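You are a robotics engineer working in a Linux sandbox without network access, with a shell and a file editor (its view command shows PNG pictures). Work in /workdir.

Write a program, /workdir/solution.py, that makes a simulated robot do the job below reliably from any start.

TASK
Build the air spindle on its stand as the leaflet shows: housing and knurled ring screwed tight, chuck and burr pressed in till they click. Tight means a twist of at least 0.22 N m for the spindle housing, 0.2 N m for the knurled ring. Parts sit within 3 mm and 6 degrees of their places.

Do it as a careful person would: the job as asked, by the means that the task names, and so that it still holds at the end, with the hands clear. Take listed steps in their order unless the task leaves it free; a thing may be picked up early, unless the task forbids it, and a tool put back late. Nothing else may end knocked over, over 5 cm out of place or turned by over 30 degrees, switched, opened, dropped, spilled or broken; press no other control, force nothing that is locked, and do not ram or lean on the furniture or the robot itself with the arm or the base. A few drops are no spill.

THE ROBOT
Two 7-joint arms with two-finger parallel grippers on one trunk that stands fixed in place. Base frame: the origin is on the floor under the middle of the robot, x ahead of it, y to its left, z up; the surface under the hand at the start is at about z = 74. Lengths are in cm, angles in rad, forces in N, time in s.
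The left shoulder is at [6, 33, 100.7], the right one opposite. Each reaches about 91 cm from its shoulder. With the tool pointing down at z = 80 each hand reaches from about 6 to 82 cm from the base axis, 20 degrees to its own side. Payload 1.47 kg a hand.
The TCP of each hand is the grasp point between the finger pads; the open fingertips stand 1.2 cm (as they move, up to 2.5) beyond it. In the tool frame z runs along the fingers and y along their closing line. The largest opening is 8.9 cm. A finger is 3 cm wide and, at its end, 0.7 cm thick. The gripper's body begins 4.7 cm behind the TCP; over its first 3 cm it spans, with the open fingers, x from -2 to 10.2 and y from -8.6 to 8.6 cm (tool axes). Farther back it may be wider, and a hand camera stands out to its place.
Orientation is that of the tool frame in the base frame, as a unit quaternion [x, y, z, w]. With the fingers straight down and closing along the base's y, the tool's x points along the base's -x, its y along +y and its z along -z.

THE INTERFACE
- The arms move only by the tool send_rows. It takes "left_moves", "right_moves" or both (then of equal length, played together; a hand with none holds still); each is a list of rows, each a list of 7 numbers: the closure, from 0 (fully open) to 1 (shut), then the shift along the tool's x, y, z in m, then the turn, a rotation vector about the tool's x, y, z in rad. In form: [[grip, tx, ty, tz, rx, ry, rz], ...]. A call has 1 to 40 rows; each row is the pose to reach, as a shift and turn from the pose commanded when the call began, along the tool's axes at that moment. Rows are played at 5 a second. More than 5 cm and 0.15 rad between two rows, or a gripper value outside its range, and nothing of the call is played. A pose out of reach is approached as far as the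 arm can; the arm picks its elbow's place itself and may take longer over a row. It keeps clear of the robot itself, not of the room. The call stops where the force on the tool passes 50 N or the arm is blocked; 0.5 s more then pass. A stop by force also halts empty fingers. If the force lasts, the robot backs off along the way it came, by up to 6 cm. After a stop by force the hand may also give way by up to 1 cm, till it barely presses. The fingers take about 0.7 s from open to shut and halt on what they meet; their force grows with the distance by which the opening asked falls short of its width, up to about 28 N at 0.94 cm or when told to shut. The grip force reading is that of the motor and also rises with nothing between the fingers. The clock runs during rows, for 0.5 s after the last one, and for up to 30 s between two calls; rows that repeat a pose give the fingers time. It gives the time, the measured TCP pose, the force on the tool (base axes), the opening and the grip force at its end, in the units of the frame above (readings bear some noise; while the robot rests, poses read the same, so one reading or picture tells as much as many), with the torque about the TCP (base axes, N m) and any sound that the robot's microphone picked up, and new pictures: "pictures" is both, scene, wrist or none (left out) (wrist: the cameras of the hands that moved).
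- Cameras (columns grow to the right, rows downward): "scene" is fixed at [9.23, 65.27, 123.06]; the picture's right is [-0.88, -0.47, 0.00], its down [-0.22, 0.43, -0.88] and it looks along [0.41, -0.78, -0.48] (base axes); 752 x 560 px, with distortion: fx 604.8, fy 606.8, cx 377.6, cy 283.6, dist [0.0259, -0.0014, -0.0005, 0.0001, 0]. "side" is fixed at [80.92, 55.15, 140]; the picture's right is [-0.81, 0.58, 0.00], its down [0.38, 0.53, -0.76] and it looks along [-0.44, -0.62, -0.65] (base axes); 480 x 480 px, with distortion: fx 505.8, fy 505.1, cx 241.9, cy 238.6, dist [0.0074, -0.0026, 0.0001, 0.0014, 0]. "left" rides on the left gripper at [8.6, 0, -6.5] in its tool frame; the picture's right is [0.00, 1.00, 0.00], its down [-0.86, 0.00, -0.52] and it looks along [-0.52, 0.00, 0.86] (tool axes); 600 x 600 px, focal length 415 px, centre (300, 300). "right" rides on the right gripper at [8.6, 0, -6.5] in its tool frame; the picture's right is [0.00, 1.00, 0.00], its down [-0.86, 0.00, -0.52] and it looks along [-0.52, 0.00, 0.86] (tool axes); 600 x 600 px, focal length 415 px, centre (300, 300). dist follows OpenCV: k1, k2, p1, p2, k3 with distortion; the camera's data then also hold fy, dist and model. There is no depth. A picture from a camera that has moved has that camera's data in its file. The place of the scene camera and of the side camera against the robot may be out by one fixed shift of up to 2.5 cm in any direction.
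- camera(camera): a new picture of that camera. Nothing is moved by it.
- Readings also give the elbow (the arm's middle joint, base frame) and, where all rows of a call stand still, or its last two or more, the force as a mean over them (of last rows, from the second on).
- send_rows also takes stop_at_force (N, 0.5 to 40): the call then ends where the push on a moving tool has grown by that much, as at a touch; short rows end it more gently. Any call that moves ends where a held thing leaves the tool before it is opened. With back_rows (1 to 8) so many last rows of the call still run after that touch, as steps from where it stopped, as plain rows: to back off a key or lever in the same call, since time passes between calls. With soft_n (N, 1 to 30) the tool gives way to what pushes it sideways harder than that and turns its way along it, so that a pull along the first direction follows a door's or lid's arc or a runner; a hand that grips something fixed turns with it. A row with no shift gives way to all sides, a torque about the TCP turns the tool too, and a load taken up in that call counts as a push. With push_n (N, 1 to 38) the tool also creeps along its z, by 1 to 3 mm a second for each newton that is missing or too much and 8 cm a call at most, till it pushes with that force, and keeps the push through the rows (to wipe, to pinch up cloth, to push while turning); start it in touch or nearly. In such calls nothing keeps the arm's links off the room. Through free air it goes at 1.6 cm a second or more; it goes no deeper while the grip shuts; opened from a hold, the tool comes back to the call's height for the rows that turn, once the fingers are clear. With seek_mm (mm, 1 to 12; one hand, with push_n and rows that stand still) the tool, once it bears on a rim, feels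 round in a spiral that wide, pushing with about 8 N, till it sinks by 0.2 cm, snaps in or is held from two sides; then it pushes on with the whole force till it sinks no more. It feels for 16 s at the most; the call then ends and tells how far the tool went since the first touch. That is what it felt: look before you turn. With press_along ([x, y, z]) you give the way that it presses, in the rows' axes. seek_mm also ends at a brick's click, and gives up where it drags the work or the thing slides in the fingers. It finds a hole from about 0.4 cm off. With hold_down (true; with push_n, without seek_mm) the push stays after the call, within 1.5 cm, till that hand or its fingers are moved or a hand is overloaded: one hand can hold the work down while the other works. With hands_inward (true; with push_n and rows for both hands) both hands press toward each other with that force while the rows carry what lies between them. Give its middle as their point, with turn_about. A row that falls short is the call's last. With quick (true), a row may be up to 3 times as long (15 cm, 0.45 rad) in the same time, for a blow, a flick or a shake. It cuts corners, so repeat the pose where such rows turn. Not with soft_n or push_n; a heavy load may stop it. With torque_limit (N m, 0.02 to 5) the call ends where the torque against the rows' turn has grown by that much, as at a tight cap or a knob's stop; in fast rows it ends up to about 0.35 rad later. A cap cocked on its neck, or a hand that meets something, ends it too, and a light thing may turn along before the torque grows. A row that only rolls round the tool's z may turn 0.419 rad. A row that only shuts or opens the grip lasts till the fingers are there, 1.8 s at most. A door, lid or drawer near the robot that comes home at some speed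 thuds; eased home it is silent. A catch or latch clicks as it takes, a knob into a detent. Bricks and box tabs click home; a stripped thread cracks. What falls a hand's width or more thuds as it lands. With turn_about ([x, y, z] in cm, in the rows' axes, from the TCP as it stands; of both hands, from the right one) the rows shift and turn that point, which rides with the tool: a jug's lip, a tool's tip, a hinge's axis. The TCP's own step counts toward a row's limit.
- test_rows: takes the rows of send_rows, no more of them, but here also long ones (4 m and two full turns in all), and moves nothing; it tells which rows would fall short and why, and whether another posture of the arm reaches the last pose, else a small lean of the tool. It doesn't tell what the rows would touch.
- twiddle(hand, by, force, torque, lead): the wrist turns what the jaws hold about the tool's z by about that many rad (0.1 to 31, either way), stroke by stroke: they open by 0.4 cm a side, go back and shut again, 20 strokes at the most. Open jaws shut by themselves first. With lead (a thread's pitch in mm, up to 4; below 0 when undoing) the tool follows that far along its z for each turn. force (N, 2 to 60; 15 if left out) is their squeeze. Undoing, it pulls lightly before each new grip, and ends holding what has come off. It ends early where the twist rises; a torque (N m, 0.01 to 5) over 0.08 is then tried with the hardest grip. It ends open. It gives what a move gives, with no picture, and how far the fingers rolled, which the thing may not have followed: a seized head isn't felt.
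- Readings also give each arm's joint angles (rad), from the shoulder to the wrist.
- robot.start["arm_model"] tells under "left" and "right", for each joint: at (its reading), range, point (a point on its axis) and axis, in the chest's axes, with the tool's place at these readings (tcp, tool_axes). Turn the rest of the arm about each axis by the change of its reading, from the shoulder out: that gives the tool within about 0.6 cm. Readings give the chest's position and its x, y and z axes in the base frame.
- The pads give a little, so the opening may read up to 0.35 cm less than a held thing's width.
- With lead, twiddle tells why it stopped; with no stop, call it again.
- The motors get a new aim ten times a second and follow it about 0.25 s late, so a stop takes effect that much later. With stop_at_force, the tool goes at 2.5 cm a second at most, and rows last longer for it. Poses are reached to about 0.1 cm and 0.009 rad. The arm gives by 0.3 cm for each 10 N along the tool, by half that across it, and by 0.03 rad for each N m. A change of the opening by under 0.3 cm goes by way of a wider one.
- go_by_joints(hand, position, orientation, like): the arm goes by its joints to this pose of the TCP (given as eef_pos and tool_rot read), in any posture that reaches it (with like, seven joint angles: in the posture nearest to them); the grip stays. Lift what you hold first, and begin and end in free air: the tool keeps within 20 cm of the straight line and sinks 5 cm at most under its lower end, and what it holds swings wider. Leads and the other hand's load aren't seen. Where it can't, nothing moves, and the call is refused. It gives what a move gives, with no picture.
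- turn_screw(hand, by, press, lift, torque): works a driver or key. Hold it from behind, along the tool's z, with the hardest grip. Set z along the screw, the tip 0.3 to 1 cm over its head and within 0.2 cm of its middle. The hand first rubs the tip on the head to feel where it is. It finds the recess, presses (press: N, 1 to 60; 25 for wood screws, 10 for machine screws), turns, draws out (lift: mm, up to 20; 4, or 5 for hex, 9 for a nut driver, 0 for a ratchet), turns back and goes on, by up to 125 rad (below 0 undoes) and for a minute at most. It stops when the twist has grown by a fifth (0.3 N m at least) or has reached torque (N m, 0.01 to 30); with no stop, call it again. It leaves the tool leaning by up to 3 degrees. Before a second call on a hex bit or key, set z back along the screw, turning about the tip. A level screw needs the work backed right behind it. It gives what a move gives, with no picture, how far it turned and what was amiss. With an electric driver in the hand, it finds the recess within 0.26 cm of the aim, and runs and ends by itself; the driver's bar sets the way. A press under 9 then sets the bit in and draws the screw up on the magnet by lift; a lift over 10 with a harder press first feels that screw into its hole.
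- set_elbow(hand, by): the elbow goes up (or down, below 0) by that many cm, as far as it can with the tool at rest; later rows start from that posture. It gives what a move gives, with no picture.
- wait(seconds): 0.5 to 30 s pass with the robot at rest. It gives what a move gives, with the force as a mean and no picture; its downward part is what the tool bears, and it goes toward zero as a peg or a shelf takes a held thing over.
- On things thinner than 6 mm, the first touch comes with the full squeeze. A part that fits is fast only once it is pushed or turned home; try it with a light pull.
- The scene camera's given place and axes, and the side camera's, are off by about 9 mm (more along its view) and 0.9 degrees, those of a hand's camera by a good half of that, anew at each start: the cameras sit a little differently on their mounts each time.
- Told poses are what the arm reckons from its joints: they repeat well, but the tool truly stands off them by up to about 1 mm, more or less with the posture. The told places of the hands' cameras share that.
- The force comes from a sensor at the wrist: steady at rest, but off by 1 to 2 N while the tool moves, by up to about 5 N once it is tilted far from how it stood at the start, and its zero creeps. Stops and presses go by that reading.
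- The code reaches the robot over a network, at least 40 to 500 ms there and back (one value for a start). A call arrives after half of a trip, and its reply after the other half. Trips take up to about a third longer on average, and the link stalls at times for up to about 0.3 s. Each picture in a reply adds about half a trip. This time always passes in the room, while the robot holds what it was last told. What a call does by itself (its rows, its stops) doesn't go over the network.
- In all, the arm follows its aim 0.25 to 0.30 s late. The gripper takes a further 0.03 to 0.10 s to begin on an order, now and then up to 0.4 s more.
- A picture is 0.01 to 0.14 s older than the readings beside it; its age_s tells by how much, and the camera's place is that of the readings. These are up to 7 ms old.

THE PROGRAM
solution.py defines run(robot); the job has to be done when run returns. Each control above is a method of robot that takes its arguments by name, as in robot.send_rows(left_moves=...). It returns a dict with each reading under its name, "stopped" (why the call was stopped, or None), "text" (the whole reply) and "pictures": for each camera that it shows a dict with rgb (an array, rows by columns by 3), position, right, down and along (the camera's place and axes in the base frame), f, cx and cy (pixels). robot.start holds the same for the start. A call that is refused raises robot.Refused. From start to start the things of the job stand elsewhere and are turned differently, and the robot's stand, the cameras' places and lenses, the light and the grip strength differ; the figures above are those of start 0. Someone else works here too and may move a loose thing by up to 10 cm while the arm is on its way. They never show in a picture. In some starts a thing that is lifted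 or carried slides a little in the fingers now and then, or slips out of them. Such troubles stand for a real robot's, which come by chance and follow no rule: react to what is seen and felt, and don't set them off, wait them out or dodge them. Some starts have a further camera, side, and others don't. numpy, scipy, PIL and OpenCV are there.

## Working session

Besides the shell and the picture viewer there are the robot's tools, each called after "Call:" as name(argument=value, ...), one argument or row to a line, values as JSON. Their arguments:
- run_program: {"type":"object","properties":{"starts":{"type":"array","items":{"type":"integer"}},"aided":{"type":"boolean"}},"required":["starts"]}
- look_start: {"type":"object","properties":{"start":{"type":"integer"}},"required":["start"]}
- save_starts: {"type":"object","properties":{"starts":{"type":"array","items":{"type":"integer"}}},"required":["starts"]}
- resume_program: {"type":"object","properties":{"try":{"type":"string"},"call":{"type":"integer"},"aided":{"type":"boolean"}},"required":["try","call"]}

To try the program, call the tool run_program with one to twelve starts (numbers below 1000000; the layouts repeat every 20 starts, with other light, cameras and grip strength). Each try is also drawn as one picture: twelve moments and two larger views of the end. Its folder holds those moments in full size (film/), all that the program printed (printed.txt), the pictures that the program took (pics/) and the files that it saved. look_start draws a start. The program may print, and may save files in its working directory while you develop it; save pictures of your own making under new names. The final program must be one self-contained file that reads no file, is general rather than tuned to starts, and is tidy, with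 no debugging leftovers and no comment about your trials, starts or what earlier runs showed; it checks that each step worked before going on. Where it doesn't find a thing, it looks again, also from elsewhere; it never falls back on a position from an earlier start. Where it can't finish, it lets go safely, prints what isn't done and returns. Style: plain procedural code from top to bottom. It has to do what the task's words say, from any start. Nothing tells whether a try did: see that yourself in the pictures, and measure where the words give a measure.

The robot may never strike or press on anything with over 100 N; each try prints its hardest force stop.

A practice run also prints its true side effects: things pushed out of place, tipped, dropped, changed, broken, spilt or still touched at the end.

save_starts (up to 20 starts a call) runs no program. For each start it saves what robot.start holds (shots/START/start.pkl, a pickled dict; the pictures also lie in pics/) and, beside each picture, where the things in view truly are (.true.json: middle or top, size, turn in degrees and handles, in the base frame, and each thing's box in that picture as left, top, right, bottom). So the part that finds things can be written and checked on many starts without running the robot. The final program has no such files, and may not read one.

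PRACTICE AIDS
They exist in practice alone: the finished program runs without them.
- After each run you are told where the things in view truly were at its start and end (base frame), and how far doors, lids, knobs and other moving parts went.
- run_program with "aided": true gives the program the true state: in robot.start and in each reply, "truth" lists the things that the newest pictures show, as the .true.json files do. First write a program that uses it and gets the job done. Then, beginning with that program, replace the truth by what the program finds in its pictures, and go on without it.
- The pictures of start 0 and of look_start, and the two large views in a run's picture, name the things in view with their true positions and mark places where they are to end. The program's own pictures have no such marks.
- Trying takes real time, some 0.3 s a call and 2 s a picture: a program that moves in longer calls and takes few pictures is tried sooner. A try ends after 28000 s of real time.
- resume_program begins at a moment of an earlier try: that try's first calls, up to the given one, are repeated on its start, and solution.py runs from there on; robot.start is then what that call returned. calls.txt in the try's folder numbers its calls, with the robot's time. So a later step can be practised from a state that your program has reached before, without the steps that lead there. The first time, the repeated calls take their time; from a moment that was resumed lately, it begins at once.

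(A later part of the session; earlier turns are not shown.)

```bash
cd /workdir && cat src/50_move.py src/60_survey.py
```

```text
# ---------------------------------------------------------------- moving the arms

class Trouble(Exception):
    """A step did not go as it should."""


def note(reply):
    readings.update({name: value for name, value in reply.items() if name != "pictures"})
    sounds.update(sound for sound in ("snap", "click") if sound in str(reply.get("heard")))
    for hand in HANDS:
        tool[hand] = frame(Rotation.from_quat(reply[hand + "_tool_rot"]).as_matrix(), reply[hand + "_eef_pos"])
    return reply


def gap_of(hand):
    return readings[hand + "_finger_gap"]


def pointing(yaw, lean=0.0):
    """The tool's axes: fingers down and the camera toward the robot, leant toward the camera, then turned."""
    return turn("z", yaw) @ turn("y", -lean) @ DOWN


def yaw_of(pose):
    return np.degrees(np.arctan2(-pose[0, 1], pose[1, 1]))


def to_wrist(hand, pose):
    return pose[:3, 3] - WRIST_LENGTH * pose[:3, 2] - (6, 33 * HANDS[hand], 100.7)


def arm_heading(hand, pose):
    x, y, _ = to_wrist(hand, pose)
    return np.degrees(np.arctan2(y, x))


def roll_of(hand, pose):
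    """Roughly the last joint's angle, in degrees from one end of its range."""
    return (yaw_of(pose) - arm_heading(hand, pose)) % 360


def stretch(hand, pose):
    """How far the wrist's middle joint is from the shoulder."""
    x, y, z = to_wrist(hand, pose) @ pose[:3, :3]
    return np.hypot(np.hypot(x, y) - WRIST_OFFSET, z)


def reachable(hand, pose):
    """Whether the arm gets there with its camera clear of the trunk and of the other hand's resting place."""
    x, y, _ = apply(pose, MOUNT[:3, 3])
    return (14 < stretch(hand, pose) < ARM_REACH and 20 < roll_of(hand, pose) < 340
            and (x > 19 or abs(y) > 28) and HANDS[hand] * pose[1, 3] > -28)


def between(start, end, share):
    swing = Rotation.from_rotvec(share * rotvec(inverse(start) @ end)).as_matrix()
    return frame(start[:3, :3] @ swing, start[:3, 3] + share * (end[:3, 3] - start[:3, 3]))


def steps_to(start, end, step=4.5):
    count = int(max(norm(end[:3, 3] - start[:3, 3]) / step, norm(rotvec(inverse(start) @ end)) / 0.145)) + 1
    return [between(start, end, (k + 1) / count) for k in range(count)]


def rows_of(hand, poses):
    relative = [inverse(tool[hand]) @ pose for pose in poses]
    return [[float(closure[hand]), *(pose[:3, 3] / 100).tolist(), *rotvec(pose).tolist()] for pose in relative]


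def play(robot, hand, poses, **options):
    """Lead the tool through the poses, one a row. Tells why the arm stopped, or None."""
    for first in range(0, len(poses), 40):
        if first:
            tool[hand] = poses[first - 1]
        reply = note(robot.send_rows(**{hand + "_moves": rows_of(hand, poses[first:first + 40])}, **options))
        if reply["stopped"]:
            return reply["stopped"]
    return None


def move(robot, hand, pose, step=4.5, **options):
    return play(robot, hand, steps_to(tool[hand], pose, step), **options)


def feel(robot, hand, poses, force):
    """Lead the tool slowly through the poses till it meets something. Tells whether it did."""
    stopped = play(robot, hand, poses, stop_at_force=force)
    if stopped and "as much as was asked" not in stopped:
        raise Trouble(stopped)
    return bool(stopped)


def set_gap(robot, hand, gap):
    closure[hand] = np.clip(1 - gap / OPEN_GAP, 0, 1)
    note(robot.send_rows(**{hand + "_moves": [[float(closure[hand])] + [0.0] * 6]}))
    return gap_of(hand)


def stay(robot, hand, rows, **options):
    return note(robot.send_rows(**{hand + "_moves": [[float(closure[hand])] + [0.0] * 6] * rows}, **options))


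def look(robot, hand):
    view = make_view(hand, robot.camera(camera=hand)["pictures"][hand], gap_of(hand))
    tool[hand] = view["tool"]
    return view


def hand_boxes(gap):
    """The hand as boxes in the tool's frame with y taken without sign: finger, links, body, camera, wrist."""
    half, tip = gap / 2, tip_reach(gap)
    return np.array([
        [(-1.6, half, tip - 4), (1.6, half + 0.7, tip)], [(-0.9, half, tip - 4), (0.9, half + 1.4, tip - 1.1)],
        [(-1.6, half, -5), (1.6, half + 2.2, tip - 3.5)], [(-1.7, half, -9), (1.7, half + 3.4, tip - 5.2)],
        [(-1.7, 0, -9.5), (1.7, half + 5, -4.7)], [(-3, 0, -17), (3, 5.4, -4.7)], [(3, 0, -13), (10.3, 1.8, -4.6)],
        [(-6.2, 0, -13), (0, 3, -8.4)], [(-4.6, 0, -31), (4.6, 4.6, -11)]])


def distance_to(boxes, points):
    outside = np.maximum(np.maximum(boxes[:, :1] - points, points - boxes[:, 1:]), 0)
    return np.sqrt((outside * outside).sum(2).min(1, initial=400.0))


def clearance(pose, gap, points, load=None):
    """How near the hand and what it holds come to the points. The hand's bulk is given more room than its fingers."""
    local = apply(inverse(pose), points)
    local = local[(np.hypot(local[:, 0], local[:, 1]) < 13) & (local[:, 2] < 15)]
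    folded = np.float32(local[local[:, 2] < 5])
    folded[:, 1] = np.abs(folded[:, 1])
    nearest = (distance_to(np.float32(hand_boxes(gap)), folded) - (0, 0, 0.1, 0.3, 0.3, 0.3, 0.5, 0.5, 1)).min()
    if load:
        inner = apply(inverse(load["grip"]), local)
        nearest = min(nearest, distance_to(np.array([bounds(load["kind"])]), inner)[0])
    return nearest


def obstacles(near, radius=22.0, without=()):
    """Points on everything known within the radius of a place."""
    things = [thing for thing in fixtures + loose + built if not any(thing is other for other in without)]
    points = np.vstack([apply(thing["pose"], skin_of(thing["kind"], 1.0 if thing["kind"] == "leaflet" else 0.45))
                        for thing in things] + [np.zeros((0, 3))])
    return points[norm(points[:, :2] - near[:2], axis=1) < radius]


def lowest_of(pose, gap, load=None):
    """The height of the lowest point of the fingers, and that of the rest of the hand or of what it holds."""
    lows = [apply(pose, box_corners(low * (1, 0, 1) - high * (0, 1, 0), high))[:, 2].min() for low, high in hand_boxes(gap)]
    if load:
        lows.append(apply(pose @ load["grip"], skin_of(load["kind"], 0.45))[:, 2].min())
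    return min(lows[:3]), min(lows[3:])


def swing(hand, start, end, step):
    """Poses from start to end that turn the hand the way its last joint allows."""
    joint = np.degrees(readings[hand + "_joint angles"][6]) * HANDS[hand] + 180
    roll = joint + wrap(roll_of(hand, start) - joint)
    yaw = roll_of(hand, end) - roll + wrap(arm_heading(hand, end) - arm_heading(hand, start))
    unturned = frame(turn("z", -yaw) @ end[:3, :3], end[:3, 3])
    angle = np.hypot(np.radians(yaw), norm(rotvec(inverse(start) @ unturned)))
    count = int(max(norm(end[:3, 3] - start[:3, 3]) / step, angle / 0.14)) + 1
    poses = [between(start, unturned, (k + 1) / count) for k in range(count)]
    return [frame(turn("z", yaw * (k + 1) / count) @ pose[:3, :3], pose[:3, 3]) for k, pose in enumerate(poses)]


def way_over(hand, goal, gap, bend, points):
    """Poses to the goal on an arc that bends aside by so much, each high enough to clear all on the way to it."""
    start, load = tool[hand], held.get(hand)
    solid = load or dict(kind="ring", grip=frame(pos=(0, 0, 1)))
    way = [start] + swing(hand, start, goal, 3.3 if load else 4.5)
    aside = bend * unit(np.cross(goal[:3, 3] - start[:3, 3], (0, 0, 1)))
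    way = [shifted(pose, *aside * np.sin(angle)) for pose, angle in zip(way, np.linspace(0, np.pi, len(way)))]
    heights = []
    for before, after in zip(way, way[1:]):
        height = min(start[2, 3], goal[2, 3]) if load else min(before[2, 3], after[2, 3])
        for pose in (before, between(before, after, 0.5), after):
            height = max(height, BENCH_Z + (2.5 if load else TALLEST) + pose[2, 3] - min(lowest_of(pose, gap, load)))
            while height < BENCH_Z + 35 and (room := clearance(at_height(pose, height), gap, points, solid)) < 1.3:
                height += 1.6 - room
        heights.append(height)
    heights = np.minimum(np.maximum.accumulate(heights), np.maximum.accumulate(heights[::-1])[::-1])
    corners = np.maximum(np.r_[start[2, 3], heights], np.r_[heights, goal[2, 3]])
    slope = np.arange(len(corners))
    corners = (corners - 4.5 * np.abs(slope - slope[:, None])).max(1)
    return [at_height(pose, height) for pose, height in zip(way, corners)]


def awkwardness(hand, way, points):
    """A way is the worse for carrying, the longer and higher it is and the more of it leads over other things."""
    total = 0.0
    for before, pose in zip(way, way[1:]):
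        part = dict(kind=held[hand]["kind"], pose=pose @ held[hand]["grip"])
        over = norm(points[:, :2] - middle_of(part)[:2], axis=1).min(initial=20) < radius_of(part["kind"]) + 1.5
        outside = pose[0, 3] < fixtures[0]["pose"][0, 3] - 17 or stretch(hand, pose) > ARM_REACH
        total += norm(pose[:3, 3] - before[:3, 3]) * (bottom_of(part) - BENCH_Z + 8 * over + 40 * outside)
    return total


def travel(robot, hand, goal, gap=None):
    """Go to the goal over or round all that is in the way. An empty hand may change its gap as it goes."""
    start, speed = tool[hand], 2.4 if hand in held else 4.8
    distance = norm(start[:2, 3] - goal[:2, 3])
    points = obstacles((start[:3, 3] + goal[:3, 3]) / 2, distance / 2 + 22)[::2]
    bends = np.array([0, 1, -1, 2, -2, 3, -3]) * min(4, distance / 6) if hand in held and distance > 8 else [0]
    ways = [way_over(hand, goal, max(gap_of(hand), gap or 0), bend, points) for bend in bends]
    way = min(ways, key=lambda way: awkwardness(hand, way, points)) if hand in held else ways[0]
    rise = steps_to(start, way[0], 2.0) + way[:1] if way[0][2, 3] > start[2, 3] + 0.2 else []
    if gap is not None:
        if rise and abs(gap - gap_of(hand)) > 0.3:
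            check(play(robot, hand, rise))
            tool[hand], rise = rise[-1], []
        closure[hand] = np.clip(1 - gap / OPEN_GAP, 0, 1)
    across = [pose for before, after in zip(way, way[1:]) for pose in steps_to(before, after, speed)]
    check(play(robot, hand, rise + across + way[-1:] + steps_to(way[-1], goal, min(speed, 3.0))))
    if norm(tool[hand][:3, 3] - goal[:3, 3]) > 0.8 or norm(rotvec(inverse(tool[hand]) @ goal)) > 0.06:
        raise Trouble("the arm fell short of its goal")


def check(stopped):
    if stopped:
        raise Trouble(stopped)


def park(robot, hand):
    """Take the hand to its own side, out of the other's way."""
    side = HANDS[hand]
    if norm(tool[hand][:3, 3] - (32, 52 * side, 98)) > 2:
        roll = np.clip(roll_of(hand, tool[hand]), 60, 300)
        travel(robot, hand, frame(pointing(roll + 36 * side), (32, 52 * side, 98)))


def other_hand(hand):
    return "left" if hand == "right" else "right"


# ---------------------------------------------------------------- looking over the bench

def look_down_on(robot, hand, x, y, height):
    """A picture from straight above a place."""
    axes = pointing(90 * HANDS[hand], -31)
    travel(robot, hand, frame(axes, (x, y, BENCH_Z + height) - axes @ MOUNT[:3, 3]), OPEN_GAP)
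    return look(robot, hand)


def overview(robot, middle, offset):
    """Pictures of the whole bench round its middle, by both hands."""
    views = []
    for hand, side in HANDS.items():
        park(robot, other_hand(hand))
        for x, y in ((-10, 29), (8, 27), (0, 6)):
            views.append(look_down_on(robot, hand, min(middle[0] + x + offset, 68), middle[1] + side * (y + offset), 38))
    return views


def find_fixtures(views):
    if not find("stand", 1, views, fixtures):
        raise Trouble("the stand is nowhere to be seen")
    stand = frame(turn("z", wrap(yaw_of(fixtures[0]["pose"]), 180)), (*fixtures[0]["pose"][:2, 3], BENCH_Z))
    fixtures[:] = [dict(kind="stand", pose=stand), dict(kind="base", pose=stand)]
    fixtures.append(dict(kind="fitting", pose=stand @ frame(turn("y", 90), (3.0, 0, 2.7))))
    find("long rack", 2, views, fixtures)
    find("short rack", 1, views, fixtures)
    fixtures.append(find_leaflet(views, stand))


def survey(robot, offset):
    """Calibrate the cameras and find the fixtures and all parts."""
    first = [make_view(hand, robot.start["pictures"][hand], robot.start[hand + "_finger_gap"]) for hand in HANDS]
    for view in first:
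        calibrate(view["hand"], [view])
    fixtures.clear()
    stands = find("stand", 1, first, [])
    views = overview(robot, stands[0]["pose"][:2, 3] if stands else (52, 0), offset)
    for hand in HANDS:
        own = [view for view in first + views if view["hand"] == hand]
        if not calibrate(hand, own):
            raise Trouble(f"the {hand} camera does not show its fingers clearly")
        bench_tint[hand] = np.median([view["bench"] for view in own], axis=0)
    find_fixtures(views)
    for kind, count in COUNTS.items():
        missing = count - len(find(kind, count, views + first, loose))
        lost.extend(dict(kind=kind, pose=fixtures[0]["pose"]) for _ in range(missing))
    dbg("SURVEY", len(fixtures), len(loose), [t["kind"] for t in loose if not upright(t)], [t["kind"] for t in lost])


def search(robot, thing):
    """Look for a lost part: round the place where it was last seen and in its seat, then over the whole bench."""
    kind, last, stand = thing["kind"], middle_of(thing)[:2], fixtures[0]["pose"][:2, 3]
    places = [stand + (x, y) for x in (-11, 11) for y in (-32, -11, 11, 32)] + [stand + (0, -58), stand + (0, 58)]
    places.sort(key=lambda place: norm(place - last))
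    views, seated = [], dict(score=0.0)
    for number, place in enumerate([last - 4, last + 5] + places):
        x, y = np.clip(place, (32, -62), (min(68, stand[0] + 14), 62))
        hand = "left" if (y if number > 1 else last[1]) > 0 else "right"
        park(robot, other_hand(hand))
        views.append(look_down_on(robot, hand, x, y, max(38 if number > 1 else 31, top_of_work() - BENCH_Z + 19)))
        if number == 1 and kind == STEPS[len(built)][0] and norm(last - stand) < 12:
            seated = max((seen_in_seat(views, seat) for seat in open_seats()), key=lambda seen: seen["score"])
        if seated["score"] > CLEAR:
            break
        least = LIKELY if number > len(places) else SURE
        if number and find(kind, 1, views, loose, max(least, seated["score"])):
            dbg("FOUND", kind, middle_of(loose[-1]), "up %.2f score %.2f views %d" % (loose[-1]["pose"][2, 2], loose[-1]["score"], len(views)))
            return
    if seated["score"] < 0.3:
        mistaken.clear()
        raise Trouble(f"the {kind} is nowhere to be seen")
    dbg("FOUND", kind, "in seat", seated["home"], seated["score"])
    take_stock(seated)
```

```bash
cd /workdir && cat src/70_pick.py
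```

```text
# ---------------------------------------------------------------- picking parts up
# A hold is the tool's pose in the part's frame; a grip is the part's pose in the tool's frame.

def top_hold(kind, yaw=0.0, slide=0.0):
    """The hold from above with which a part is built in; slide moves the part along the fingers' width."""
    width, height, offset = GRIPS[kind]
    axes = pointing(yaw)
    return frame(axes, (0, 0, height) - axes @ (offset + slide, 0, tip_reach(width)))


def holds(part):
    """The holds that lead to building a part in, as (cost, style, hold, width): by its top, or by its foot to pass it."""
    kind, pose = part["kind"], part["pose"]
    yaws = (0, 180) if kind == "vane" else range(0, 360, 15)
    if upright(part):
        slides = (0,) if kind in ("vane", "piston") + SCREWED else (0, 0.6, -0.6)
        return [(2 * abs(slide), "top", top_hold(kind, yaw, slide), GRIPS[kind][0]) for slide in slides for yaw in yaws]
    width, reach = FOOT_GRIPS[kind]
    if pose[2, 2] < -0.9:
        return [(3, "foot", frame(pointing(yaw, 180), (0, 0, reach - tip_reach(width))), width) for yaw in yaws]
    level = np.degrees(np.arctan2(pose[2, 1], pose[2, 0]))
    if kind == "vane":
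        level = 90 * round(level / 90)
        width = width if level % 180 else GRIPS[kind][0]
    found = [(0, "top", top_hold(kind, yaw + level * (kind != "vane")), GRIPS[kind][0]) for yaw in yaws]
    for yaw in (level, level + 180):
        for lean in (90, -90):
            axes = pointing(yaw, lean)
            hold = frame(axes, (0, 0, reach - 1.6) - axes @ (0, 0, tip_reach(width) - 1.0))
            sunk = max(0.0, floor_under(part) + 0.1 - lowest_of(pose @ hold, width)[0]) / max(0.5, -(pose @ hold)[2, 2])
            hold = hold @ frame(pos=(0, 0, -sunk))
            if sunk < 1 and plan_passing("left", dict(kind=kind, grip=inverse(hold), width=width))[0] > 0.1:
                found.append((2, "foot", hold, width))
    return [(cost, style, hold, width) for cost, style, hold, width in found
            if (pose @ hold)[2, 2] < -0.6 and lowest_of(pose @ hold, width)[0] > floor_under(part) + 0.05]


def pinches(part):
    """Holds with the ends of the fingers, which only serve to take the part to a better place."""
    kind, pose = part["kind"], part["pose"]
    point, axis = apply(pose, (0, 0, PINCH_HEIGHTS[kind])), pose[:3, 2]
    skin, floor = apply(pose, skin_of(kind, 0.3)) - point, floor_under(part)
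    if abs(axis[2]) > 0.9:
        sides = [(yaw_of(pose) + yaw, 0) for yaw in range(0, 360, 90 if kind == "vane" else 15)]
    else:
        heading = np.degrees(np.arctan2(axis[1], axis[0]))
        rolls = (0,) if kind == "vane" else (0, 0.3, -0.3, 0.6, -0.6)
        sides = [(heading + yaw, roll) for yaw in (0, 180) for roll in rolls]
        sides += [(heading + 90, 0), (heading - 90, 0)] * (kind in FLAT_ENDED and bool(abs(axis[2]) < 0.2))
    found = []
    for (yaw, roll), lean in itertools.product(sides, range(-45, 46, 15)):
        axes = Rotation.from_rotvec(roll * axis).as_matrix() @ pointing(yaw, lean)
        x, y, z = (skin @ axes).T
        for slide in (0, 0.6, -0.6, 1.1, -1.1):
            width = 2 * np.abs(y[(np.abs(x + slide) < 1.5) & (z < 0.3)]).max(initial=0)
            touching = frame(axes, point - axes @ (slide, 0, tip_reach(width)))
            spare = lowest_of(touching, width)[0] - floor - 0.08 - 0.7 * abs(axes[2, 1])
            depth = min(0.7, spare / -axes[2, 2])
            least = -0.2 if kind == "vane" else 0.04 + 0.04 * width * (abs(axis[2]) < 0.9)
            if depth > least and axes[2, 2] < -0.6:
                hold = inverse(pose) @ touching @ frame(pos=(0, 0, depth))
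                stays_askew = abs(hold[2, 2]) < 0.65 and radius_of(kind) > 0.7 * length_of(kind)
                cost = 8 + abs(lean) / 30 + 2 * abs(roll) + abs(slide) - 2 * depth + 5 * stays_askew
                found.append((cost, "pinch", hold, width))
    return sorted(found, key=lambda entry: entry[0])


def floor_under(part):
    return max(BENCH_Z, bottom_of(part))


def room_at(pose, gap, points, load=None):
    """The least clearance of the hand on its way straight down to the pose."""
    room = clearance(pose, gap, points, load)
    return room if room <= 0 else min(room, *(clearance(shifted(pose, z=z), gap, points, load) for z in (2.5, 5, 8)))


def plan_pick(part, ways):
    """The best of these ways of taking a part as (cost, hand, style, hold, width, opening), or an infinite cost."""
    kind = part["kind"]
    able = {hand: plan_setting(hand, dict(kind=kind, grip=inverse(top_hold(kind)))) is not None for hand in HANDS}
    points, best = obstacles(middle_of(part), 28, [part]), (np.inf,)
    for (cost, style, hold, width), hand in itertools.product(ways(part), HANDS):
        pose = part["pose"] @ hold
        relayed = style != "pinch" and not able[hand if style == "top" else other_hand(hand)]
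        cost += 5 * relayed + abs(roll_of(hand, pose) - roll_of(hand, tool[hand])) / 400 + stretch(hand, pose) / 60
        if cost < best[0] and reachable(hand, pose) and reachable(hand, shifted(pose, z=10)) \
                and lowest_of(pose, width)[1] > BENCH_Z + 0.8:
            for margin in (0.7, 0.35):
                room = room_at(pose, width + 2 * margin, points)
                total = cost + (0.7 - margin) * 2 + 3 * max(0, 1.2 - room) ** 2 + 10 * (room < 0.2)
                if room > 0.02 and total < best[0]:
                    best = (total, hand, style, hold, width, width + 2 * margin)
    return best


def choose_part(kind):
    """The loose part of this kind that is easiest to take, or else a part that hems it in, and the plan for it."""
    parts = [thing for thing in loose if thing["kind"] == kind]
    around = sorted((thing for thing in loose if 0 < norm(middle_of(thing) - middle_of(parts[0])) < 9),
                    key=lambda thing: norm(middle_of(thing) - middle_of(parts[0])) - radius_of(thing["kind"]))
    options = []
    for things, ways, enough in [(parts, holds, 9), (parts, pinches, 99)] + [([thing], holds, 99) for thing in around]:
        options += [(plan_pick(thing, ways), thing) for thing in things]
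        plan, part = min(options, key=lambda option: option[0][0])
        if plan[0] < enough:
            return part, plan
    forget(parts[0])
    lost.append(parts[0])
    raise Trouble(f"no hand can get at the {kind}")


def in_hand(hand):
    return dict(kind=held[hand]["kind"], pose=tool[hand] @ held[hand]["grip"])


def holding(hand):
    return abs(gap_of(hand) - held[hand]["width"]) < min(0.45, 0.6 * held[hand]["width"])


def fit_grip(hand, view, spread, start=None):
    """The held part as the picture shows it, in the tool's frame."""
    part = dict(kind=held[hand]["kind"], pose=held[hand]["grip"] if start is None else start)
    return refine(part, [dict(view, tool=np.eye(4))], spread, (6, 4, 2, 2), [])


def follow_grip(hand, view):
    """Measure again how the held part sits: it may have slid or tilted in the fingers."""
    load = held[hand]
    middle = frame(pos=apply(load["grip"], (0, 0, length_of(load["kind"]) / 2)))
    tilted = [dict(kind=load["kind"], pose=middle @ frame(turn("y", tilt)) @ inverse(middle) @ load["grip"])
              for tilt in range(-24, 25, 4)]
    swept = [sweep(part, [dict(view, tool=np.eye(4))], grid(0.9, 0.06)[:, [0, 2, 1]]) for part in tilted]
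    starts = sorted(swept, key=lambda part: -part["score"])[:3] + [swept[len(swept) // 2]]
    same = fit_grip(hand, view, (0.2, 0.02, 0, 0, 0, 0))
    moved = max((fit_grip(hand, view, (0.15, 0.02, 0.15, 0, 0.05, 0), part["pose"]) for part in starts),
                key=lambda part: part["share"])
    dbg("  inhand", same["pose"][:3, 3] - load["grip"][:3, 3], "%.2f, moved %.2f" % (same["share"], moved["share"]))
    if moved["share"] > same["share"] + 0.1: dbg("  SLID?", load["kind"], moved["pose"][:3, 3] - load["grip"][:3, 3], "%.1f deg" % np.degrees(rotvec(moved["pose"] @ inverse(load["grip"])))[1], "%.2f>%.2f" % (same["share"], moved["share"]))
    load["grip"] = (moved if moved["share"] > same["share"] + 0.1 else same)["pose"]


def close_on(robot, hand, part, style, width):
    """Shut the fingers on the part and measure how it sits in them."""
    set_gap(robot, hand, width - 1.2)
    view = look(robot, hand)
    grip = inverse(tool[hand]) @ part["pose"]
    if style == "top" and part["kind"] != "vane":
        grip = frame(DOWN, grip[:3, 3])
    off_middle = apply(grip, (0, 0, length_of(part["kind"]) / 2))[1]
    held[hand] = dict(kind=part["kind"], grip=shifted(grip, y=-off_middle), style=style, width=width, rest=part["pose"])
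    if not holding(hand):
        del held[hand]
        set_gap(robot, hand, max(width, gap_of(hand)) + 0.8)
        raise Trouble(f"the fingers did not close on the {part['kind']}")
    measured = fit_grip(hand, view, (0.2, 0.02, 0, 0, 0, 0))
    if style == "top" and part["kind"] == "rotor":
        measured["pose"][:3, :3] = with_slots(measured, dict(view, tool=np.eye(4)), [])["pose"][:3, :3]
    dbg("  gap", gap_of(hand), "grip", grip[:3, 3], "->", measured["pose"][:3, 3], "%.2f" % measured["share"])
    held[hand].update(grip=measured["pose"], width=gap_of(hand))


def locate(part, views):
    """The part as close pictures show it near the place where it was thought to be."""
    kind = part["kind"]
    if in_rack(part):
        rack = min(fixtures, key=lambda thing: norm(middle_of(thing) - middle_of(part)))
        motion, _ = correction([rack, part], views[-1:], (0.5, 0.5, 0, 0, 0, 0.02), (7, 4, 2), fixtures + loose)
        tries = [judged(dict(part, pose=motion @ part["pose"]), views[-1:], (0.02, 0.05, 0, 0, 0, 0))]
    else:
        spread = (1, 1, 0, 0, 0, 0 if upright(part) and kind != "vane" else 0.2)
        tries = [judged(sweep(part, views, grid(0.6, 0.1)), views, spread, (5, 3, 2, 2))]
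        if kind == "piston":
            tries.append(best_at(kind, middle_of(part), resting_poses(kind)[:1], views))
    if max(thing["score"] for thing in tries) < SURE or not upright(part):
        tries.append(best_at(kind, middle_of(part), resting_poses(kind), views))
    best = max(tries, key=lambda thing: merit(thing) - clashes(thing) + 0.04 * (thing is tries[0]))
    askew = judged(best, views, (0.3, 0.3, 0.3, 0.1, 0.1, 0.1 * (not upright(best))), (6, 4, 2, 2))
    return askew if askew["score"] > best["score"] + 0.15 and not in_rack(best) else best


def free_places():
    """Places on the bench that both hands reach well, each with its distance from the nearest thing."""
    stand = fixtures[0]["pose"][:3, 3]
    points = obstacles(stand, 50)[:, :2]
    places = [place for place in (stand[0], 0, BENCH_Z) + grid(21, 3) if max(30, stand[0] - 16) < place[0] < stand[0] + 13
              and all(stretch(hand, frame(DOWN, place)) < 61 for hand in HANDS)]
    return [(place, min(norm(points - place[:2], axis=1).min(), (place[0] - stand[0] + 26) / 2)) for place in places]


def plan_placing(hand):
    """How the held part is to rest on the bench, so that it can be taken well from there."""
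    load = held[hand]
    kind, rests = load["kind"], [np.eye(3)]
    if load["style"] != "top":
        rests = [load["rest"][:3, :3]] + [np.eye(3), turn("y", 180)] * (kind not in WOBBLY)
    points, options = obstacles(fixtures[0]["pose"][:3, 3], 50), []
    places = sorted(((norm(place[:2] - tool[hand][:2, 3]) / 12 - min(room, 7), place) for place, room in free_places()),
                    key=lambda entry: entry[0])
    for (cost, place), rest, yaw in itertools.product(places[:10], on_bench(kind, rests), range(0, 360, 20)):
        part = dict(kind=kind, pose=frame(turn("z", yaw), place) @ rest)
        pose = part["pose"] @ inverse(load["grip"])
        tips, bulk = lowest_of(pose, load["width"])
        if pose[2, 2] < -0.59 and tips > BENCH_Z - 0.9 and bulk > BENCH_Z + 0.5 and reachable(hand, pose):
            room = room_at(pose, load["width"] + 1, points, load)
            turning = abs(roll_of(hand, pose) - roll_of(hand, tool[hand]))
            options.append((cost + 3 * max(0, 2 - room) ** 2 + turning / 100 - 3 * upright(part), part))
    if not options:
        raise Trouble(f"there is no place to put the {kind} down")
    parts = [part for _, part in sorted(options, key=lambda option: option[0])[:60]]
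    return next((part for part in parts if plan_pick(right_way_up(part), holds)[0] < 5.5), parts[0])


def right_way_up(part):
    """The same part; if it is alike at both ends, with its upper end taken for its top."""
    return turned_over(part) if part["kind"] in REVERSIBLE and part["pose"][2, 2] < -0.1 else part


def turned_over(part):
    return dict(part, pose=part["pose"] @ frame(turn("y", 180), (0, 0, length_of(part["kind"]))))


def pick(robot, kind):
    """Take a loose part of this kind, or learn from the pictures on the way that things lie otherwise."""
    part, (_, hand, style, hold, width, gap) = choose_part(kind)
    pose = part["pose"] @ hold
    dbg("PLAN", part["kind"], hand, style, "cost %.1f" % _, middle_of(part), "roll %.0f stretch %.1f gap %.1f" % (roll_of(hand, pose), stretch(hand, pose), gap))
    tips = lowest_of(pose, gap)[0]
    near = max(3.0, apply(part["pose"], skin_of(part["kind"], 0.45))[:, 2].max() + 0.8 - tips)
    high = max(near, BENCH_Z + TALLEST - tips)
    park(robot, other_hand(hand))
    travel(robot, hand, shifted(pose, z=high), gap)
    views = [look(robot, hand)]
    if review(views[0]):
        return
    if high > near + 1.5:
        check(move(robot, hand, shifted(pose, z=near), 2.0))
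        views.append(look(robot, hand))
        if review(views[1]):
            return
    forget(part)
    seen = locate(part, views)
    dbg("PICK", kind, hand, "seen", seen["pose"][:3, 3], seen["pose"][:3, 3] - part["pose"][:3, 3], "up %.2f score %.2f share %.2f" % (seen["pose"][2, 2], seen["score"], seen["share"]))
    if seen["score"] < LIKELY:
        lost.append(part)
        mistaken.append(part)
        return
    loose.append(seen)
    if norm(middle_of(seen) - middle_of(part)) > 0.6 or norm(rotvec(inverse(part["pose"]) @ seen["pose"])) > 0.2:
        return
    pose = seen["pose"] @ hold
    above = at_height(pose, tool[hand][2, 3] - 0.3)
    flat = tips < floor_under(part) + 0.12
    feel(robot, hand, [above] + steps_to(above, shifted(pose, z=-0.3 * flat), 0.3 if flat else 1.0), 3.5 if flat else 5)
    if tool[hand][2, 3] > pose[2, 3] + 0.25:
        forget(seen)
        lost.append(seen)
        raise Trouble(f"the hand met something on its way down to the {part['kind']}")
    close_on(robot, hand, seen, style, width)
    forget(seen)


def release(robot, hand):
    """Open the fingers a little. Gives the part where the hand left it."""
    part = in_hand(hand)
    set_gap(robot, hand, held.pop(hand)["width"] + 0.8)
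    return part


def put_down(robot, hand):
    """Set the held part on a free place of the bench."""
    part = plan_placing(hand)
    dbg("PUTDOWN", part["kind"], middle_of(part), "up %.2f" % part["pose"][2, 2])
    park(robot, other_hand(hand))
    travel(robot, hand, shifted(part["pose"] @ inverse(held[hand]["grip"]), z=2))
    follow_grip(hand, look(robot, hand))
    pose = part["pose"] @ inverse(held[hand]["grip"])
    above = shifted(pose, z=1.2)
    feel(robot, hand, steps_to(tool[hand], above, 0.4) + steps_to(above, shifted(pose, z=-0.6), 0.25), 3.5)
    release(robot, hand)
    loose.append(right_way_up(part))


def hand_points(pose, gap):
    """Points all over a hand."""
    points = np.vstack([np.stack(np.meshgrid(*[np.linspace(a, b, int((b - a) / 0.8) + 2) for a, b in zip(low, high)]), -1).reshape(-1, 3)
                        for low, high in hand_boxes(gap)])
    return apply(pose, np.vstack([points, points * (1, -1, 1)]))


def plan_passing(giver, load):
    """For passing a part, each hand leaning to its own side: the room between them, the giver's axes, the taker's hold."""
    kind, side, flipped = load["kind"], HANDS[giver], load["grip"][2, 2] > 0.7
    closing = 0 if kind == "vane" else yaw_of(inverse(load["grip"]))
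    options = [(-np.inf, 0.0, None, None)]
    for sign, roll in itertools.product((1, -1), (45, -45) if flipped and kind != "chuck" else (0,)):
        giving = frame(pointing(-90 * side * sign, (90 if flipped else 45) * sign) @ turn("z", roll))
        points = hand_points(giving, load["width"])
        for yaw in range(0, 360, 180 if kind == "vane" else 90):
            hold = top_hold(kind, closing + yaw)
            taking = giving @ load["grip"] @ hold
            if taking[2, 2] < 0.3 and side * taking[1, 2] > 0.3:
                room, before = (clearance(drawn_back(taking, by), GRIPS[kind][0] + 1.2, points) for by in (0, 2))
                ease = flipped * (giving[2, 0] + taking[2, 0]) - abs(taking[2, 1]) + taking[0, 0] / 2
                options.append((min(room, 0.2) + min(before, 2) / 10 + ease / 50, room, giving[:3, :3], hold))
    return max(options, key=lambda option: option[0])[1:]


def drawn_back(pose, distance):
    return pose @ frame(pos=(0, 0, -distance))


def passing_place(load, axes, hold):
    """The giver's pose over a free place of the bench, no higher than both hands need."""
    points = obstacles(fixtures[0]["pose"][:3, 3], 70)
    places = sorted((entry for entry in free_places() if entry[0][0] > 35),
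                    key=lambda entry: abs(entry[0][1]) / 6 - min(entry[1], 7))
    for height, (place, _) in itertools.product(range(20 if axes[2, 2] > -0.3 else 8, 45, 3), places[:10]):
        giving = frame(axes, place + (0, 0, height))
        poses = [drawn_back(pose, by) for pose in (giving, giving @ load["grip"] @ hold) for by in (0, 7, 14, 20)]
        if min(clearance(giving, 7, points, load), *(clearance(pose, 7, points) for pose in poses)) > 2:
            return giving
    raise Trouble("there is no room for both hands")


def pass_over(robot, giver):
    """Pass a part that is held by its foot to the other hand, which takes it by its top."""
    taker, kind = other_hand(giver), held[giver]["kind"]
    width, height, _ = GRIPS[kind]
    _, axes, hold = plan_passing(giver, held[giver])
    back = max(3.5, length_of(kind) - height + 1.5)
    travel(robot, giver, passing_place(held[giver], axes, hold))
    travel(robot, taker, drawn_back(in_hand(giver)["pose"] @ hold, 20), width + 1.4)
    follow_grip(giver, look(robot, giver))
    check(move(robot, taker, drawn_back(in_hand(giver)["pose"] @ hold, back), 3.0))
    view = look(robot, taker)
    view["free"] &= ~shadow(view, [apply(tool[giver], lump) for lump in finger_lumps(gap_of(giver))], 2) \
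        | shadow_of(view, [in_hand(giver)], 8)
    own = dict(view, tool=np.eye(4))
    part = dict(kind=kind, pose=inverse(tool[taker]) @ in_hand(giver)["pose"])
    seen = refine(sweep(part, [own], grid(0.4, 0.05)), [own], (0.2, 0.2, 0.05, 0.01, 0.01, 0), others=[])
    dbg("PASS", kind, seen["pose"][:3, 3] - part["pose"][:3, 3], np.degrees(rotvec(seen["pose"] @ inverse(part["pose"]))), "%.2f" % seen["share"])
    part = dict(kind=kind, pose=tool[taker] @ seen["pose"])
    pose = part["pose"] @ hold
    feel(robot, taker, steps_to(drawn_back(pose, back), pose, 0.4), 4)
    try:
        close_on(robot, taker, part, "top", width)
        release(robot, giver)
    finally:
        empty = giver if taker in held else taker
        clear = drawn_back(tool[empty], 6)
        play(robot, empty, steps_to(tool[empty], clear, 1.5) + steps_to(clear, drawn_back(clear, 14)))
```

```bash
cd /workdir && cat src/80_build.py src/90_run.py dbg.py
```

```text
# ---------------------------------------------------------------- building parts in

def top_of_work():
    return max(thing["pose"][2, 3] + length_of(thing["kind"]) for thing in fixtures[1:2] + built)


def built_rotor():
    return next(thing for thing in built if thing["kind"] == "rotor")


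def open_seats():
    """The poses that the next part can have when it is home."""
    kind, home = STEPS[len(built)][:2]
    middle = at_height(fixtures[0]["pose"], BENCH_Z + home)
    if kind == "piston":
        seats = [middle @ frame(pos=(x, y, 0)) for x, y in PISTON_BORES]
    elif kind == "vane":
        seats = [at_height(built_rotor()["pose"], BENCH_Z + home) @ frame(turn("z", yaw)) @ frame(pos=(VANE_CIRCLE, 0, 0))
                 for yaw in range(0, 360, 90)]
    elif kind == "rotor":
        # The slots are set so that the wrist on the vanes' side can turn to all four.
        vanes = np.mean([middle_of(thing)[1] for thing in loose + lost if thing["kind"] == "vane"])
        heading = arm_heading("left" if vanes > 0 else "right", frame(DOWN, middle[:3, 3]))
        seats = [frame(turn("z", heading + 45), middle[:3, 3])]
    else:
        seats = [middle]
    return [seat for seat in seats
            if not any(thing["kind"] == kind and norm(thing["pose"][:3, 3] - seat[:3, 3]) < 0.8 for thing in built)]


def nearest_seat(pose):
    return min(open_seats(), key=lambda seat: norm(seat[:2, 3] - pose[:2, 3]))


def plan_setting(hand, load):
    """The pose of the part, just above the work, from which this hand can set it in; None if it cannot."""
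    kind, stand = load["kind"], fixtures[0]["pose"][:3, 3]
    points, options = obstacles(stand, 28, fixtures[:3] + built), []
    for seat in open_seats():
        for yaw in range(0, 360, {"vane": 180, "piston": 90, "rotor": 90}.get(kind, 30)):
            above = at_height(seat, top_of_work() + 1.3) @ frame(turn("z", yaw))
            pose = above @ inverse(load["grip"])
            if reachable(hand, pose) and (kind != "vane" or norm(pose[:2, 3] - stand[:2]) > VANE_CIRCLE + 0.75):
                room = clearance(shifted(pose, z=seat[2, 3] - above[2, 3]), GRIPS[kind][0] + 1, points)
                turning = abs(roll_of(hand, pose) - roll_of(hand, tool[hand]))
                options.append((3 * max(0, 2 - room) ** 2 + turning / 200, above))
    return min(options, key=lambda option: option[0])[1] if options else None


def locate_work(view, newcomers):
    """Bring the stand and what is built on it into line with the picture; the newcomers may hide some of it."""
    showing = [thing for thing in built if thing["kind"] != "vane"][-4:]
    others = fixtures + loose + built + newcomers
    motion, share = correction(fixtures[:2] + showing, [view], (0.5, 0.5, 0, 0, 0, 0), (8, 5, 3, 2), others)
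    dbg("  work", motion[:2, 3], "%.2f" % share)
    if len(built) > 6:
        upper = [dict(thing, pose=motion @ thing["pose"]) for thing in showing[-3:]]
        finer, _ = correction(upper, [view], (0.05, 0.05, 0, 0, 0, 0), (3, 2, 2), upper + newcomers)
        dbg("  top", finer[:2, 3], "%.2f" % _)
        motion = finer @ motion
    for thing in fixtures[:3] + built:
        thing["pose"] = motion @ thing["pose"]


def aim(robot, hand):
    """From a picture, the pose of the tool in which the held part would be home."""
    view = look(robot, hand)
    follow_grip(hand, view)
    part = in_hand(hand)
    locate_work(view, [part])
    review(view)
    if part["kind"] == "vane":
        rotor = built_rotor()
        seen = with_slots(rotor, view, [thing for thing in built if thing is not rotor] + [part])
        dbg("  slots", seen["pose"][:3, 3] - rotor["pose"][:3, 3], "%.1f %.2f" % (yaw_of(seen["pose"]), seen["share"]))
        offset = seen["pose"][:3, 3] - rotor["pose"][:3, 3]
        rotor["pose"] = frame(seen["pose"][:3, :3], rotor["pose"][:3, 3])
        seat = shifted(nearest_seat(part["pose"]), *offset)
        yaw = 180 * round((yaw_of(part["pose"]) - yaw_of(seat)) / 180)
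    else:
        seat = nearest_seat(part["pose"])
        yaw = yaw_of(part["pose"]) - yaw_of(seat)
    return seat @ frame(turn("z", yaw)) @ inverse(held[hand]["grip"])


def lower_in(robot, hand):
    """Lower the held part into its seat, feeling round where it bears on a rim. Tells whether it went in."""
    kind, home, rest, face = STEPS[len(built)]
    for attempt in range(5):
        pose = aim(robot, hand)
        level = max(pose[2, 3] + rest - home, pose[2, 3] + BENCH_Z + face - lowest_of(pose, gap_of(hand))[0])
        above = at_height(pose, tool[hand][2, 3] - 0.15)
        way = steps_to(tool[hand], above, 0.3) + [above] + steps_to(above, at_height(pose, level - 0.35), 0.3)
        dbg("  err", pose[:2, 3] - tool[hand][:2, 3])
        feel(robot, hand, way, 4 if kind == "vane" else 6)
        dbg("TOUCH", kind, "%.2f" % (tool[hand][2, 3] - level), tool[hand][:2, 3] - pose[:2, 3])
        before = np.inf
        while level + 0.13 < tool[hand][2, 3] < before - 0.15 and holding(hand):
            before = tool[hand][2, 3]
            stay(robot, hand, 2, push_n=6 if kind == "vane" else 10, seek_mm=2 + min(attempt, 2))
            dbg("SEEK", kind, "%.2f" % (tool[hand][2, 3] - level), tool[hand][:2, 3] - pose[:2, 3])
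        if not holding(hand):
            raise Trouble(f"the {kind} has left the fingers")
        if tool[hand][2, 3] < level + 0.22 + 0.04 * attempt:
            return True
        check(move(robot, hand, shifted(tool[hand], z=0.9), 0.5))
    return False


def screw_tight(robot, hand):
    """Turn the part that rests on its thread till the twist at the wrist shows that it is tight."""
    part = in_hand(hand)
    if abs(held[hand]["grip"][0, 3]) > 0.12 or held[hand]["grip"][2, 2] > -0.9995:
        release(robot, hand)
        resting = at_height(fixtures[0]["pose"], BENCH_Z + STEPS[len(built)][2])
        check(move(robot, hand, resting @ top_hold(part["kind"], yaw_of(tool[hand]) - yaw_of(resting)), 0.3))
    held.pop(hand, None)
    for _ in range(5):
        reply = note(robot.twiddle(hand=hand, by=30, force=25, torque=TIGHT, lead=THREAD_PITCH_MM))
        closure[hand] = 1 - gap_of(hand) / OPEN_GAP
        if reply["stopped"]:
            return "torque asked for" in reply["stopped"]
    return False


def press_home(robot, hand):
    """Push on the part till its click has been heard."""
    for force in (14, 24, 34):
        stay(robot, hand, 6, push_n=force)
        if {"snap", "click"} & sounds:
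            break
    stay(robot, hand, 5, push_n=1)
    release(robot, hand)
    return bool({"snap", "click"} & sounds)


def seen_in_seat(views, near):
    """The next part as the pictures show it in or over the seat that is near a pose, and whether it is home."""
    kind, others = STEPS[len(built)][0], fixtures + built
    locate_work(views[-1], [dict(kind=kind, pose=nearest_seat(near))])
    home = dict(kind=kind, pose=nearest_seat(near))
    raised = sweep(home, views, grid(0.05, 0.05, np.arange(0.5, 3.0, 0.05)), others)
    low, high = (refine(start, views, (0.06, 0.06, spread, 0, 0, 0), (4, 3, 2)) for start, spread in ((home, 0), (raised, 0.1)))
    # An empty slot has the outline of a vane, so there the colour must decide.
    weight = 0.8 if kind == "vane" else 0.5
    for thing in (low, high):
        thing["score"] = thing["share"] * (1 - weight + weight * max(presence(thing, view, others) for view in views))
    dbg("SEEN", kind, ["%.2f/%.2f" % (t["pose"][2, 3] - home["pose"][2, 3], t["score"]) for t in (low, high)])
    if high["score"] > low["score"] + 0.12 and high["pose"][2, 3] > home["pose"][2, 3] + (0.6 if kind == "vane" else 0.35):
        return dict(high, home=False)
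    return dict(home, score=max(low["score"], high["score"] - 0.12), home=True)


def inspect(robot, hand, near):
    """Draw the hand back and look at the part that it has left."""
    kind, home = STEPS[len(built)][:2]
    top = max(top_of_work(), BENCH_Z + home + length_of(kind))
    clear = shifted(tool[hand], z=max(2.5, top + 1.5 - lowest_of(tool[hand], gap_of(hand))[0]))
    aside = steps_to(clear, clear @ frame(pos=(-4, 4, -1)), 2.0) if kind == "vane" else []
    check(play(robot, hand, steps_to(tool[hand], clear, 1.2) + [clear] + aside))
    return seen_in_seat([look(robot, hand)], near)


def tamp(robot, hand, pose):
    """Press with the fingertips on a part that has stuck where the tool let go of it."""
    above = at_height(pose, tool[hand][2, 3] + 1)
    check(move(robot, hand, above, 2.0))
    set_gap(robot, hand, GRIPS[STEPS[len(built)][0]][0] - 1.3)
    feel(robot, hand, steps_to(above, pose, 0.3), 10)


def set_in(robot, hand, above):
    """Carry the held part to the work, set it in, make it fast and check it."""
    kind, _, _, face = STEPS[len(built)]
    park(robot, other_hand(hand))
    travel(robot, hand, above @ inverse(held[hand]["grip"]))
    sounds.clear()
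    if not lower_in(robot, hand):
        if kind == "chuck":
            # Its ends look alike, but only one fits the spindle.
            held[hand].update(style="foot", grip=inverse(tool[hand]) @ turned_over(in_hand(hand))["pose"])
        else:
            put_down(robot, hand)
        raise Trouble(f"the {kind} does not go in")
    fast, left_at = False, tool[hand]
    if kind in SCREWED:
        fast = screw_tight(robot, hand)
    elif kind in CLICKED:
        fast = press_home(robot, hand)
    else:
        release(robot, hand)
    seen = inspect(robot, hand, above)
    if face and seen["score"] > LIKELY and not seen["home"]:
        tamp(robot, hand, left_at)
        seen = inspect(robot, hand, above)
    if fast and seen["home"]:
        built.append(seen)
    elif seen["score"] < LIKELY:
        lost.append(seen)
        raise Trouble(f"the {kind} is not seen in its place")
    elif not take_stock(seen):
        raise Trouble(f"the {kind} is not home")


def take_stock(seen):
    """Count a part that rests in its seat as built if it needs nothing more, else as loose. Tells if it is built."""
    done = seen["home"] and seen["kind"] not in SCREWED + CLICKED
    (built if done else loose).append(seen)
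    return done


# ---------------------------------------------------------------- the job

def advance(robot, troubles):
    """Do the next thing that brings the job forward."""
    kind = STEPS[len(built)][0]
    at_hand = any(thing["kind"] == kind for thing in loose)
    wanted = [thing for thing in lost if "sought" not in thing or (thing["kind"] == kind and not at_hand)]
    if not fixtures:
        survey(robot, 3 * (troubles % 3))
    elif held:
        hand, load = next(iter(held.items()))
        style, passed = load["style"] if load["kind"] == kind else None, dict(load, grip=inverse(top_hold(kind)))
        if style == "top" and (above := plan_setting(hand, load)) is not None:
            set_in(robot, hand, above)
        elif style == "foot" and plan_setting(other_hand(hand), passed) is not None and plan_passing(hand, load)[0] > 0:
            pass_over(robot, hand)
        else:
            put_down(robot, hand)
    elif wanted:
        wanted[0]["sought"] = True
        search(robot, wanted[0])
        lost[:] = [thing for thing in lost if thing is not wanted[0]]
    else:
        pick(robot, kind)


def note_drops(robot):
    """Mark what has left the fingers as lost, and give it time to come to rest."""
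    for hand in [hand for hand in held if not holding(hand)]:
        dbg("DROPPED", held[hand]["kind"], tool[hand][:3, 3])
        lost.append(in_hand(hand))
        del held[hand]
        note(robot.wait(seconds=2))


def clear_away(robot):
    """Put down what is still held and take both hands away from the work."""
    for hand in sorted(HANDS, key=lambda hand: abs(tool[hand][1, 3])):
        try:
            if hand in held:
                put_down(robot, hand)
            park(robot, hand)
        except (Trouble, robot.Refused) as trouble:
            print(f"The {hand} hand could not be cleared away: {trouble}")


def run(robot):
    robot = Spy(robot)  # dbg(
    note(robot.start)
    resume(robot)  # dbg(
    troubles = turns = 0
    while len(built) < len(STEPS) and troubles < 8 and turns < 30:
        done = len(built)
        snap(robot, str(robot.n))  # dbg(
        try:
            advance(robot, troubles)
        except (Trouble, robot.Refused) as trouble:
            print(f"Setback at the {STEPS[done][0]}: {trouble}")
            dbg("TROUBLE", trouble)
            troubles += 1
            note(robot.wait(seconds=0.5))
        note_drops(robot)
        troubles, turns = (0, 0) if len(built) > done else (troubles, turns + 1)
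    clear_away(robot)
    if len(built) < len(STEPS):
        print("Not built in: " + ", ".join(step[0] for step in STEPS[len(built):]))
    else:
        print("The spindle is built.")

# ---- DEBUG
import pickle as _pk, time as _tm, os as _os
LOG=[]
def dbg(*a):
    with open('dbg.txt','a') as f: print('%6.1f'%readings.get('time_s',0),*a,file=f)
np.set_printoptions(precision=2,suppress=True,linewidth=200)
def state(): return dict(mount_error=mount_error,bench_tint=bench_tint,fixtures=fixtures,loose=loose,lost=lost,mistaken=mistaken,built=built,closure=closure,held=held)
class Spy:
    def __init__(s,r): s.r=r; s.start=r.start; s.Refused=r.Refused; s.n=0; s.truth=None; s.tried=set(); s.rng=np.random.default_rng(int(abs(sum(r.start["left_eef_pos"])*1e4)))
    def __getattr__(s,k):
        def f(**kw):
            fake=False
            if STRESS and k=='send_rows' and len(kw)==1 and len(held)==1:
                h=next(iter(held)); rows=kw.get(h+'_moves',[])
                if len(rows)>9 and len(built) not in s.tried:
                    s.tried.add(len(built))
                    if s.rng.random()<STRESS.get(held[h]['kind'],STRESS['*']):
                        i=int(s.rng.integers(3,len(rows)-1)); rows=[list(r) for r in (rows+[rows[-1]]*5)[:i+5]]
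                        for r in rows[i:i+2]: r[0]=max(0.0,1-(held[h]['width']+0.5)/OPEN_GAP)
                        kw={h+'_moves':rows}; fake=True; dbg('NOTE test drop row',i)
            rep=getattr(s.r,k)(**kw); s.n+=1
            if fake: rep['stopped']=rep['stopped'] or 'test drop'
            if k=='camera':
                s.truth=rep.get('truth')
                p=dict(rep['pictures'][kw['camera']]); p['rgb']=cv2.imencode('.png',p['rgb'])[1]
                _os.makedirs('st',exist_ok=True); _pk.dump((kw['camera'],readings.get(kw['camera']+'_finger_gap'),p,state(),rep.get('truth')),open('st/%d.pkl'%s.n,'wb')); dbg('   #%d pic'%s.n)
            else:
                h=kw.get('hand') or ('left' if 'left_moves' in kw else 'right')
                ex=[l for l in rep['text'].split('\n') if not l.startswith(('left','right','chest','time_s'))]
                dbg('   #%d'%s.n,k[:7],h[0],len(kw.get(h+'_moves',[])),{a:b for a,b in kw.items() if 'moves' not in a and a!='hand'} or '',rep.get(h+'_eef_pos'),'F',rep.get(h+'_force'),'Tz',rep.get(h+'_wrist_torque',[0,0,0])[2],'gap',rep.get(h+'_finger_gap'),' | '.join(ex).replace('the force on the tool changed by as much as was asked; the commanded pose now lies on the row\'s line, as far along as the tool got','TOUCH'))
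            return rep
        return f
def snap(robot,tag):
    _os.makedirs('st',exist_ok=True); _pk.dump(state(),open('st/state_%s.pkl'%tag,'wb')); dbg('   # SNAP',tag,'cpu %.0f'%_tm.process_time())
def restore(f):
    for k,v in _pk.load(open(f,'rb')).items():
        g=globals()[k]; g.clear(); (g.update if isinstance(g,dict) else g.extend)(v)
RESUME=None; STRESS=None
def resume(robot):
    _pk.dump({k:v for k,v in robot.start.items() if k!='pictures'},open('start.pkl','wb'))
    if RESUME: restore(RESUME)
```

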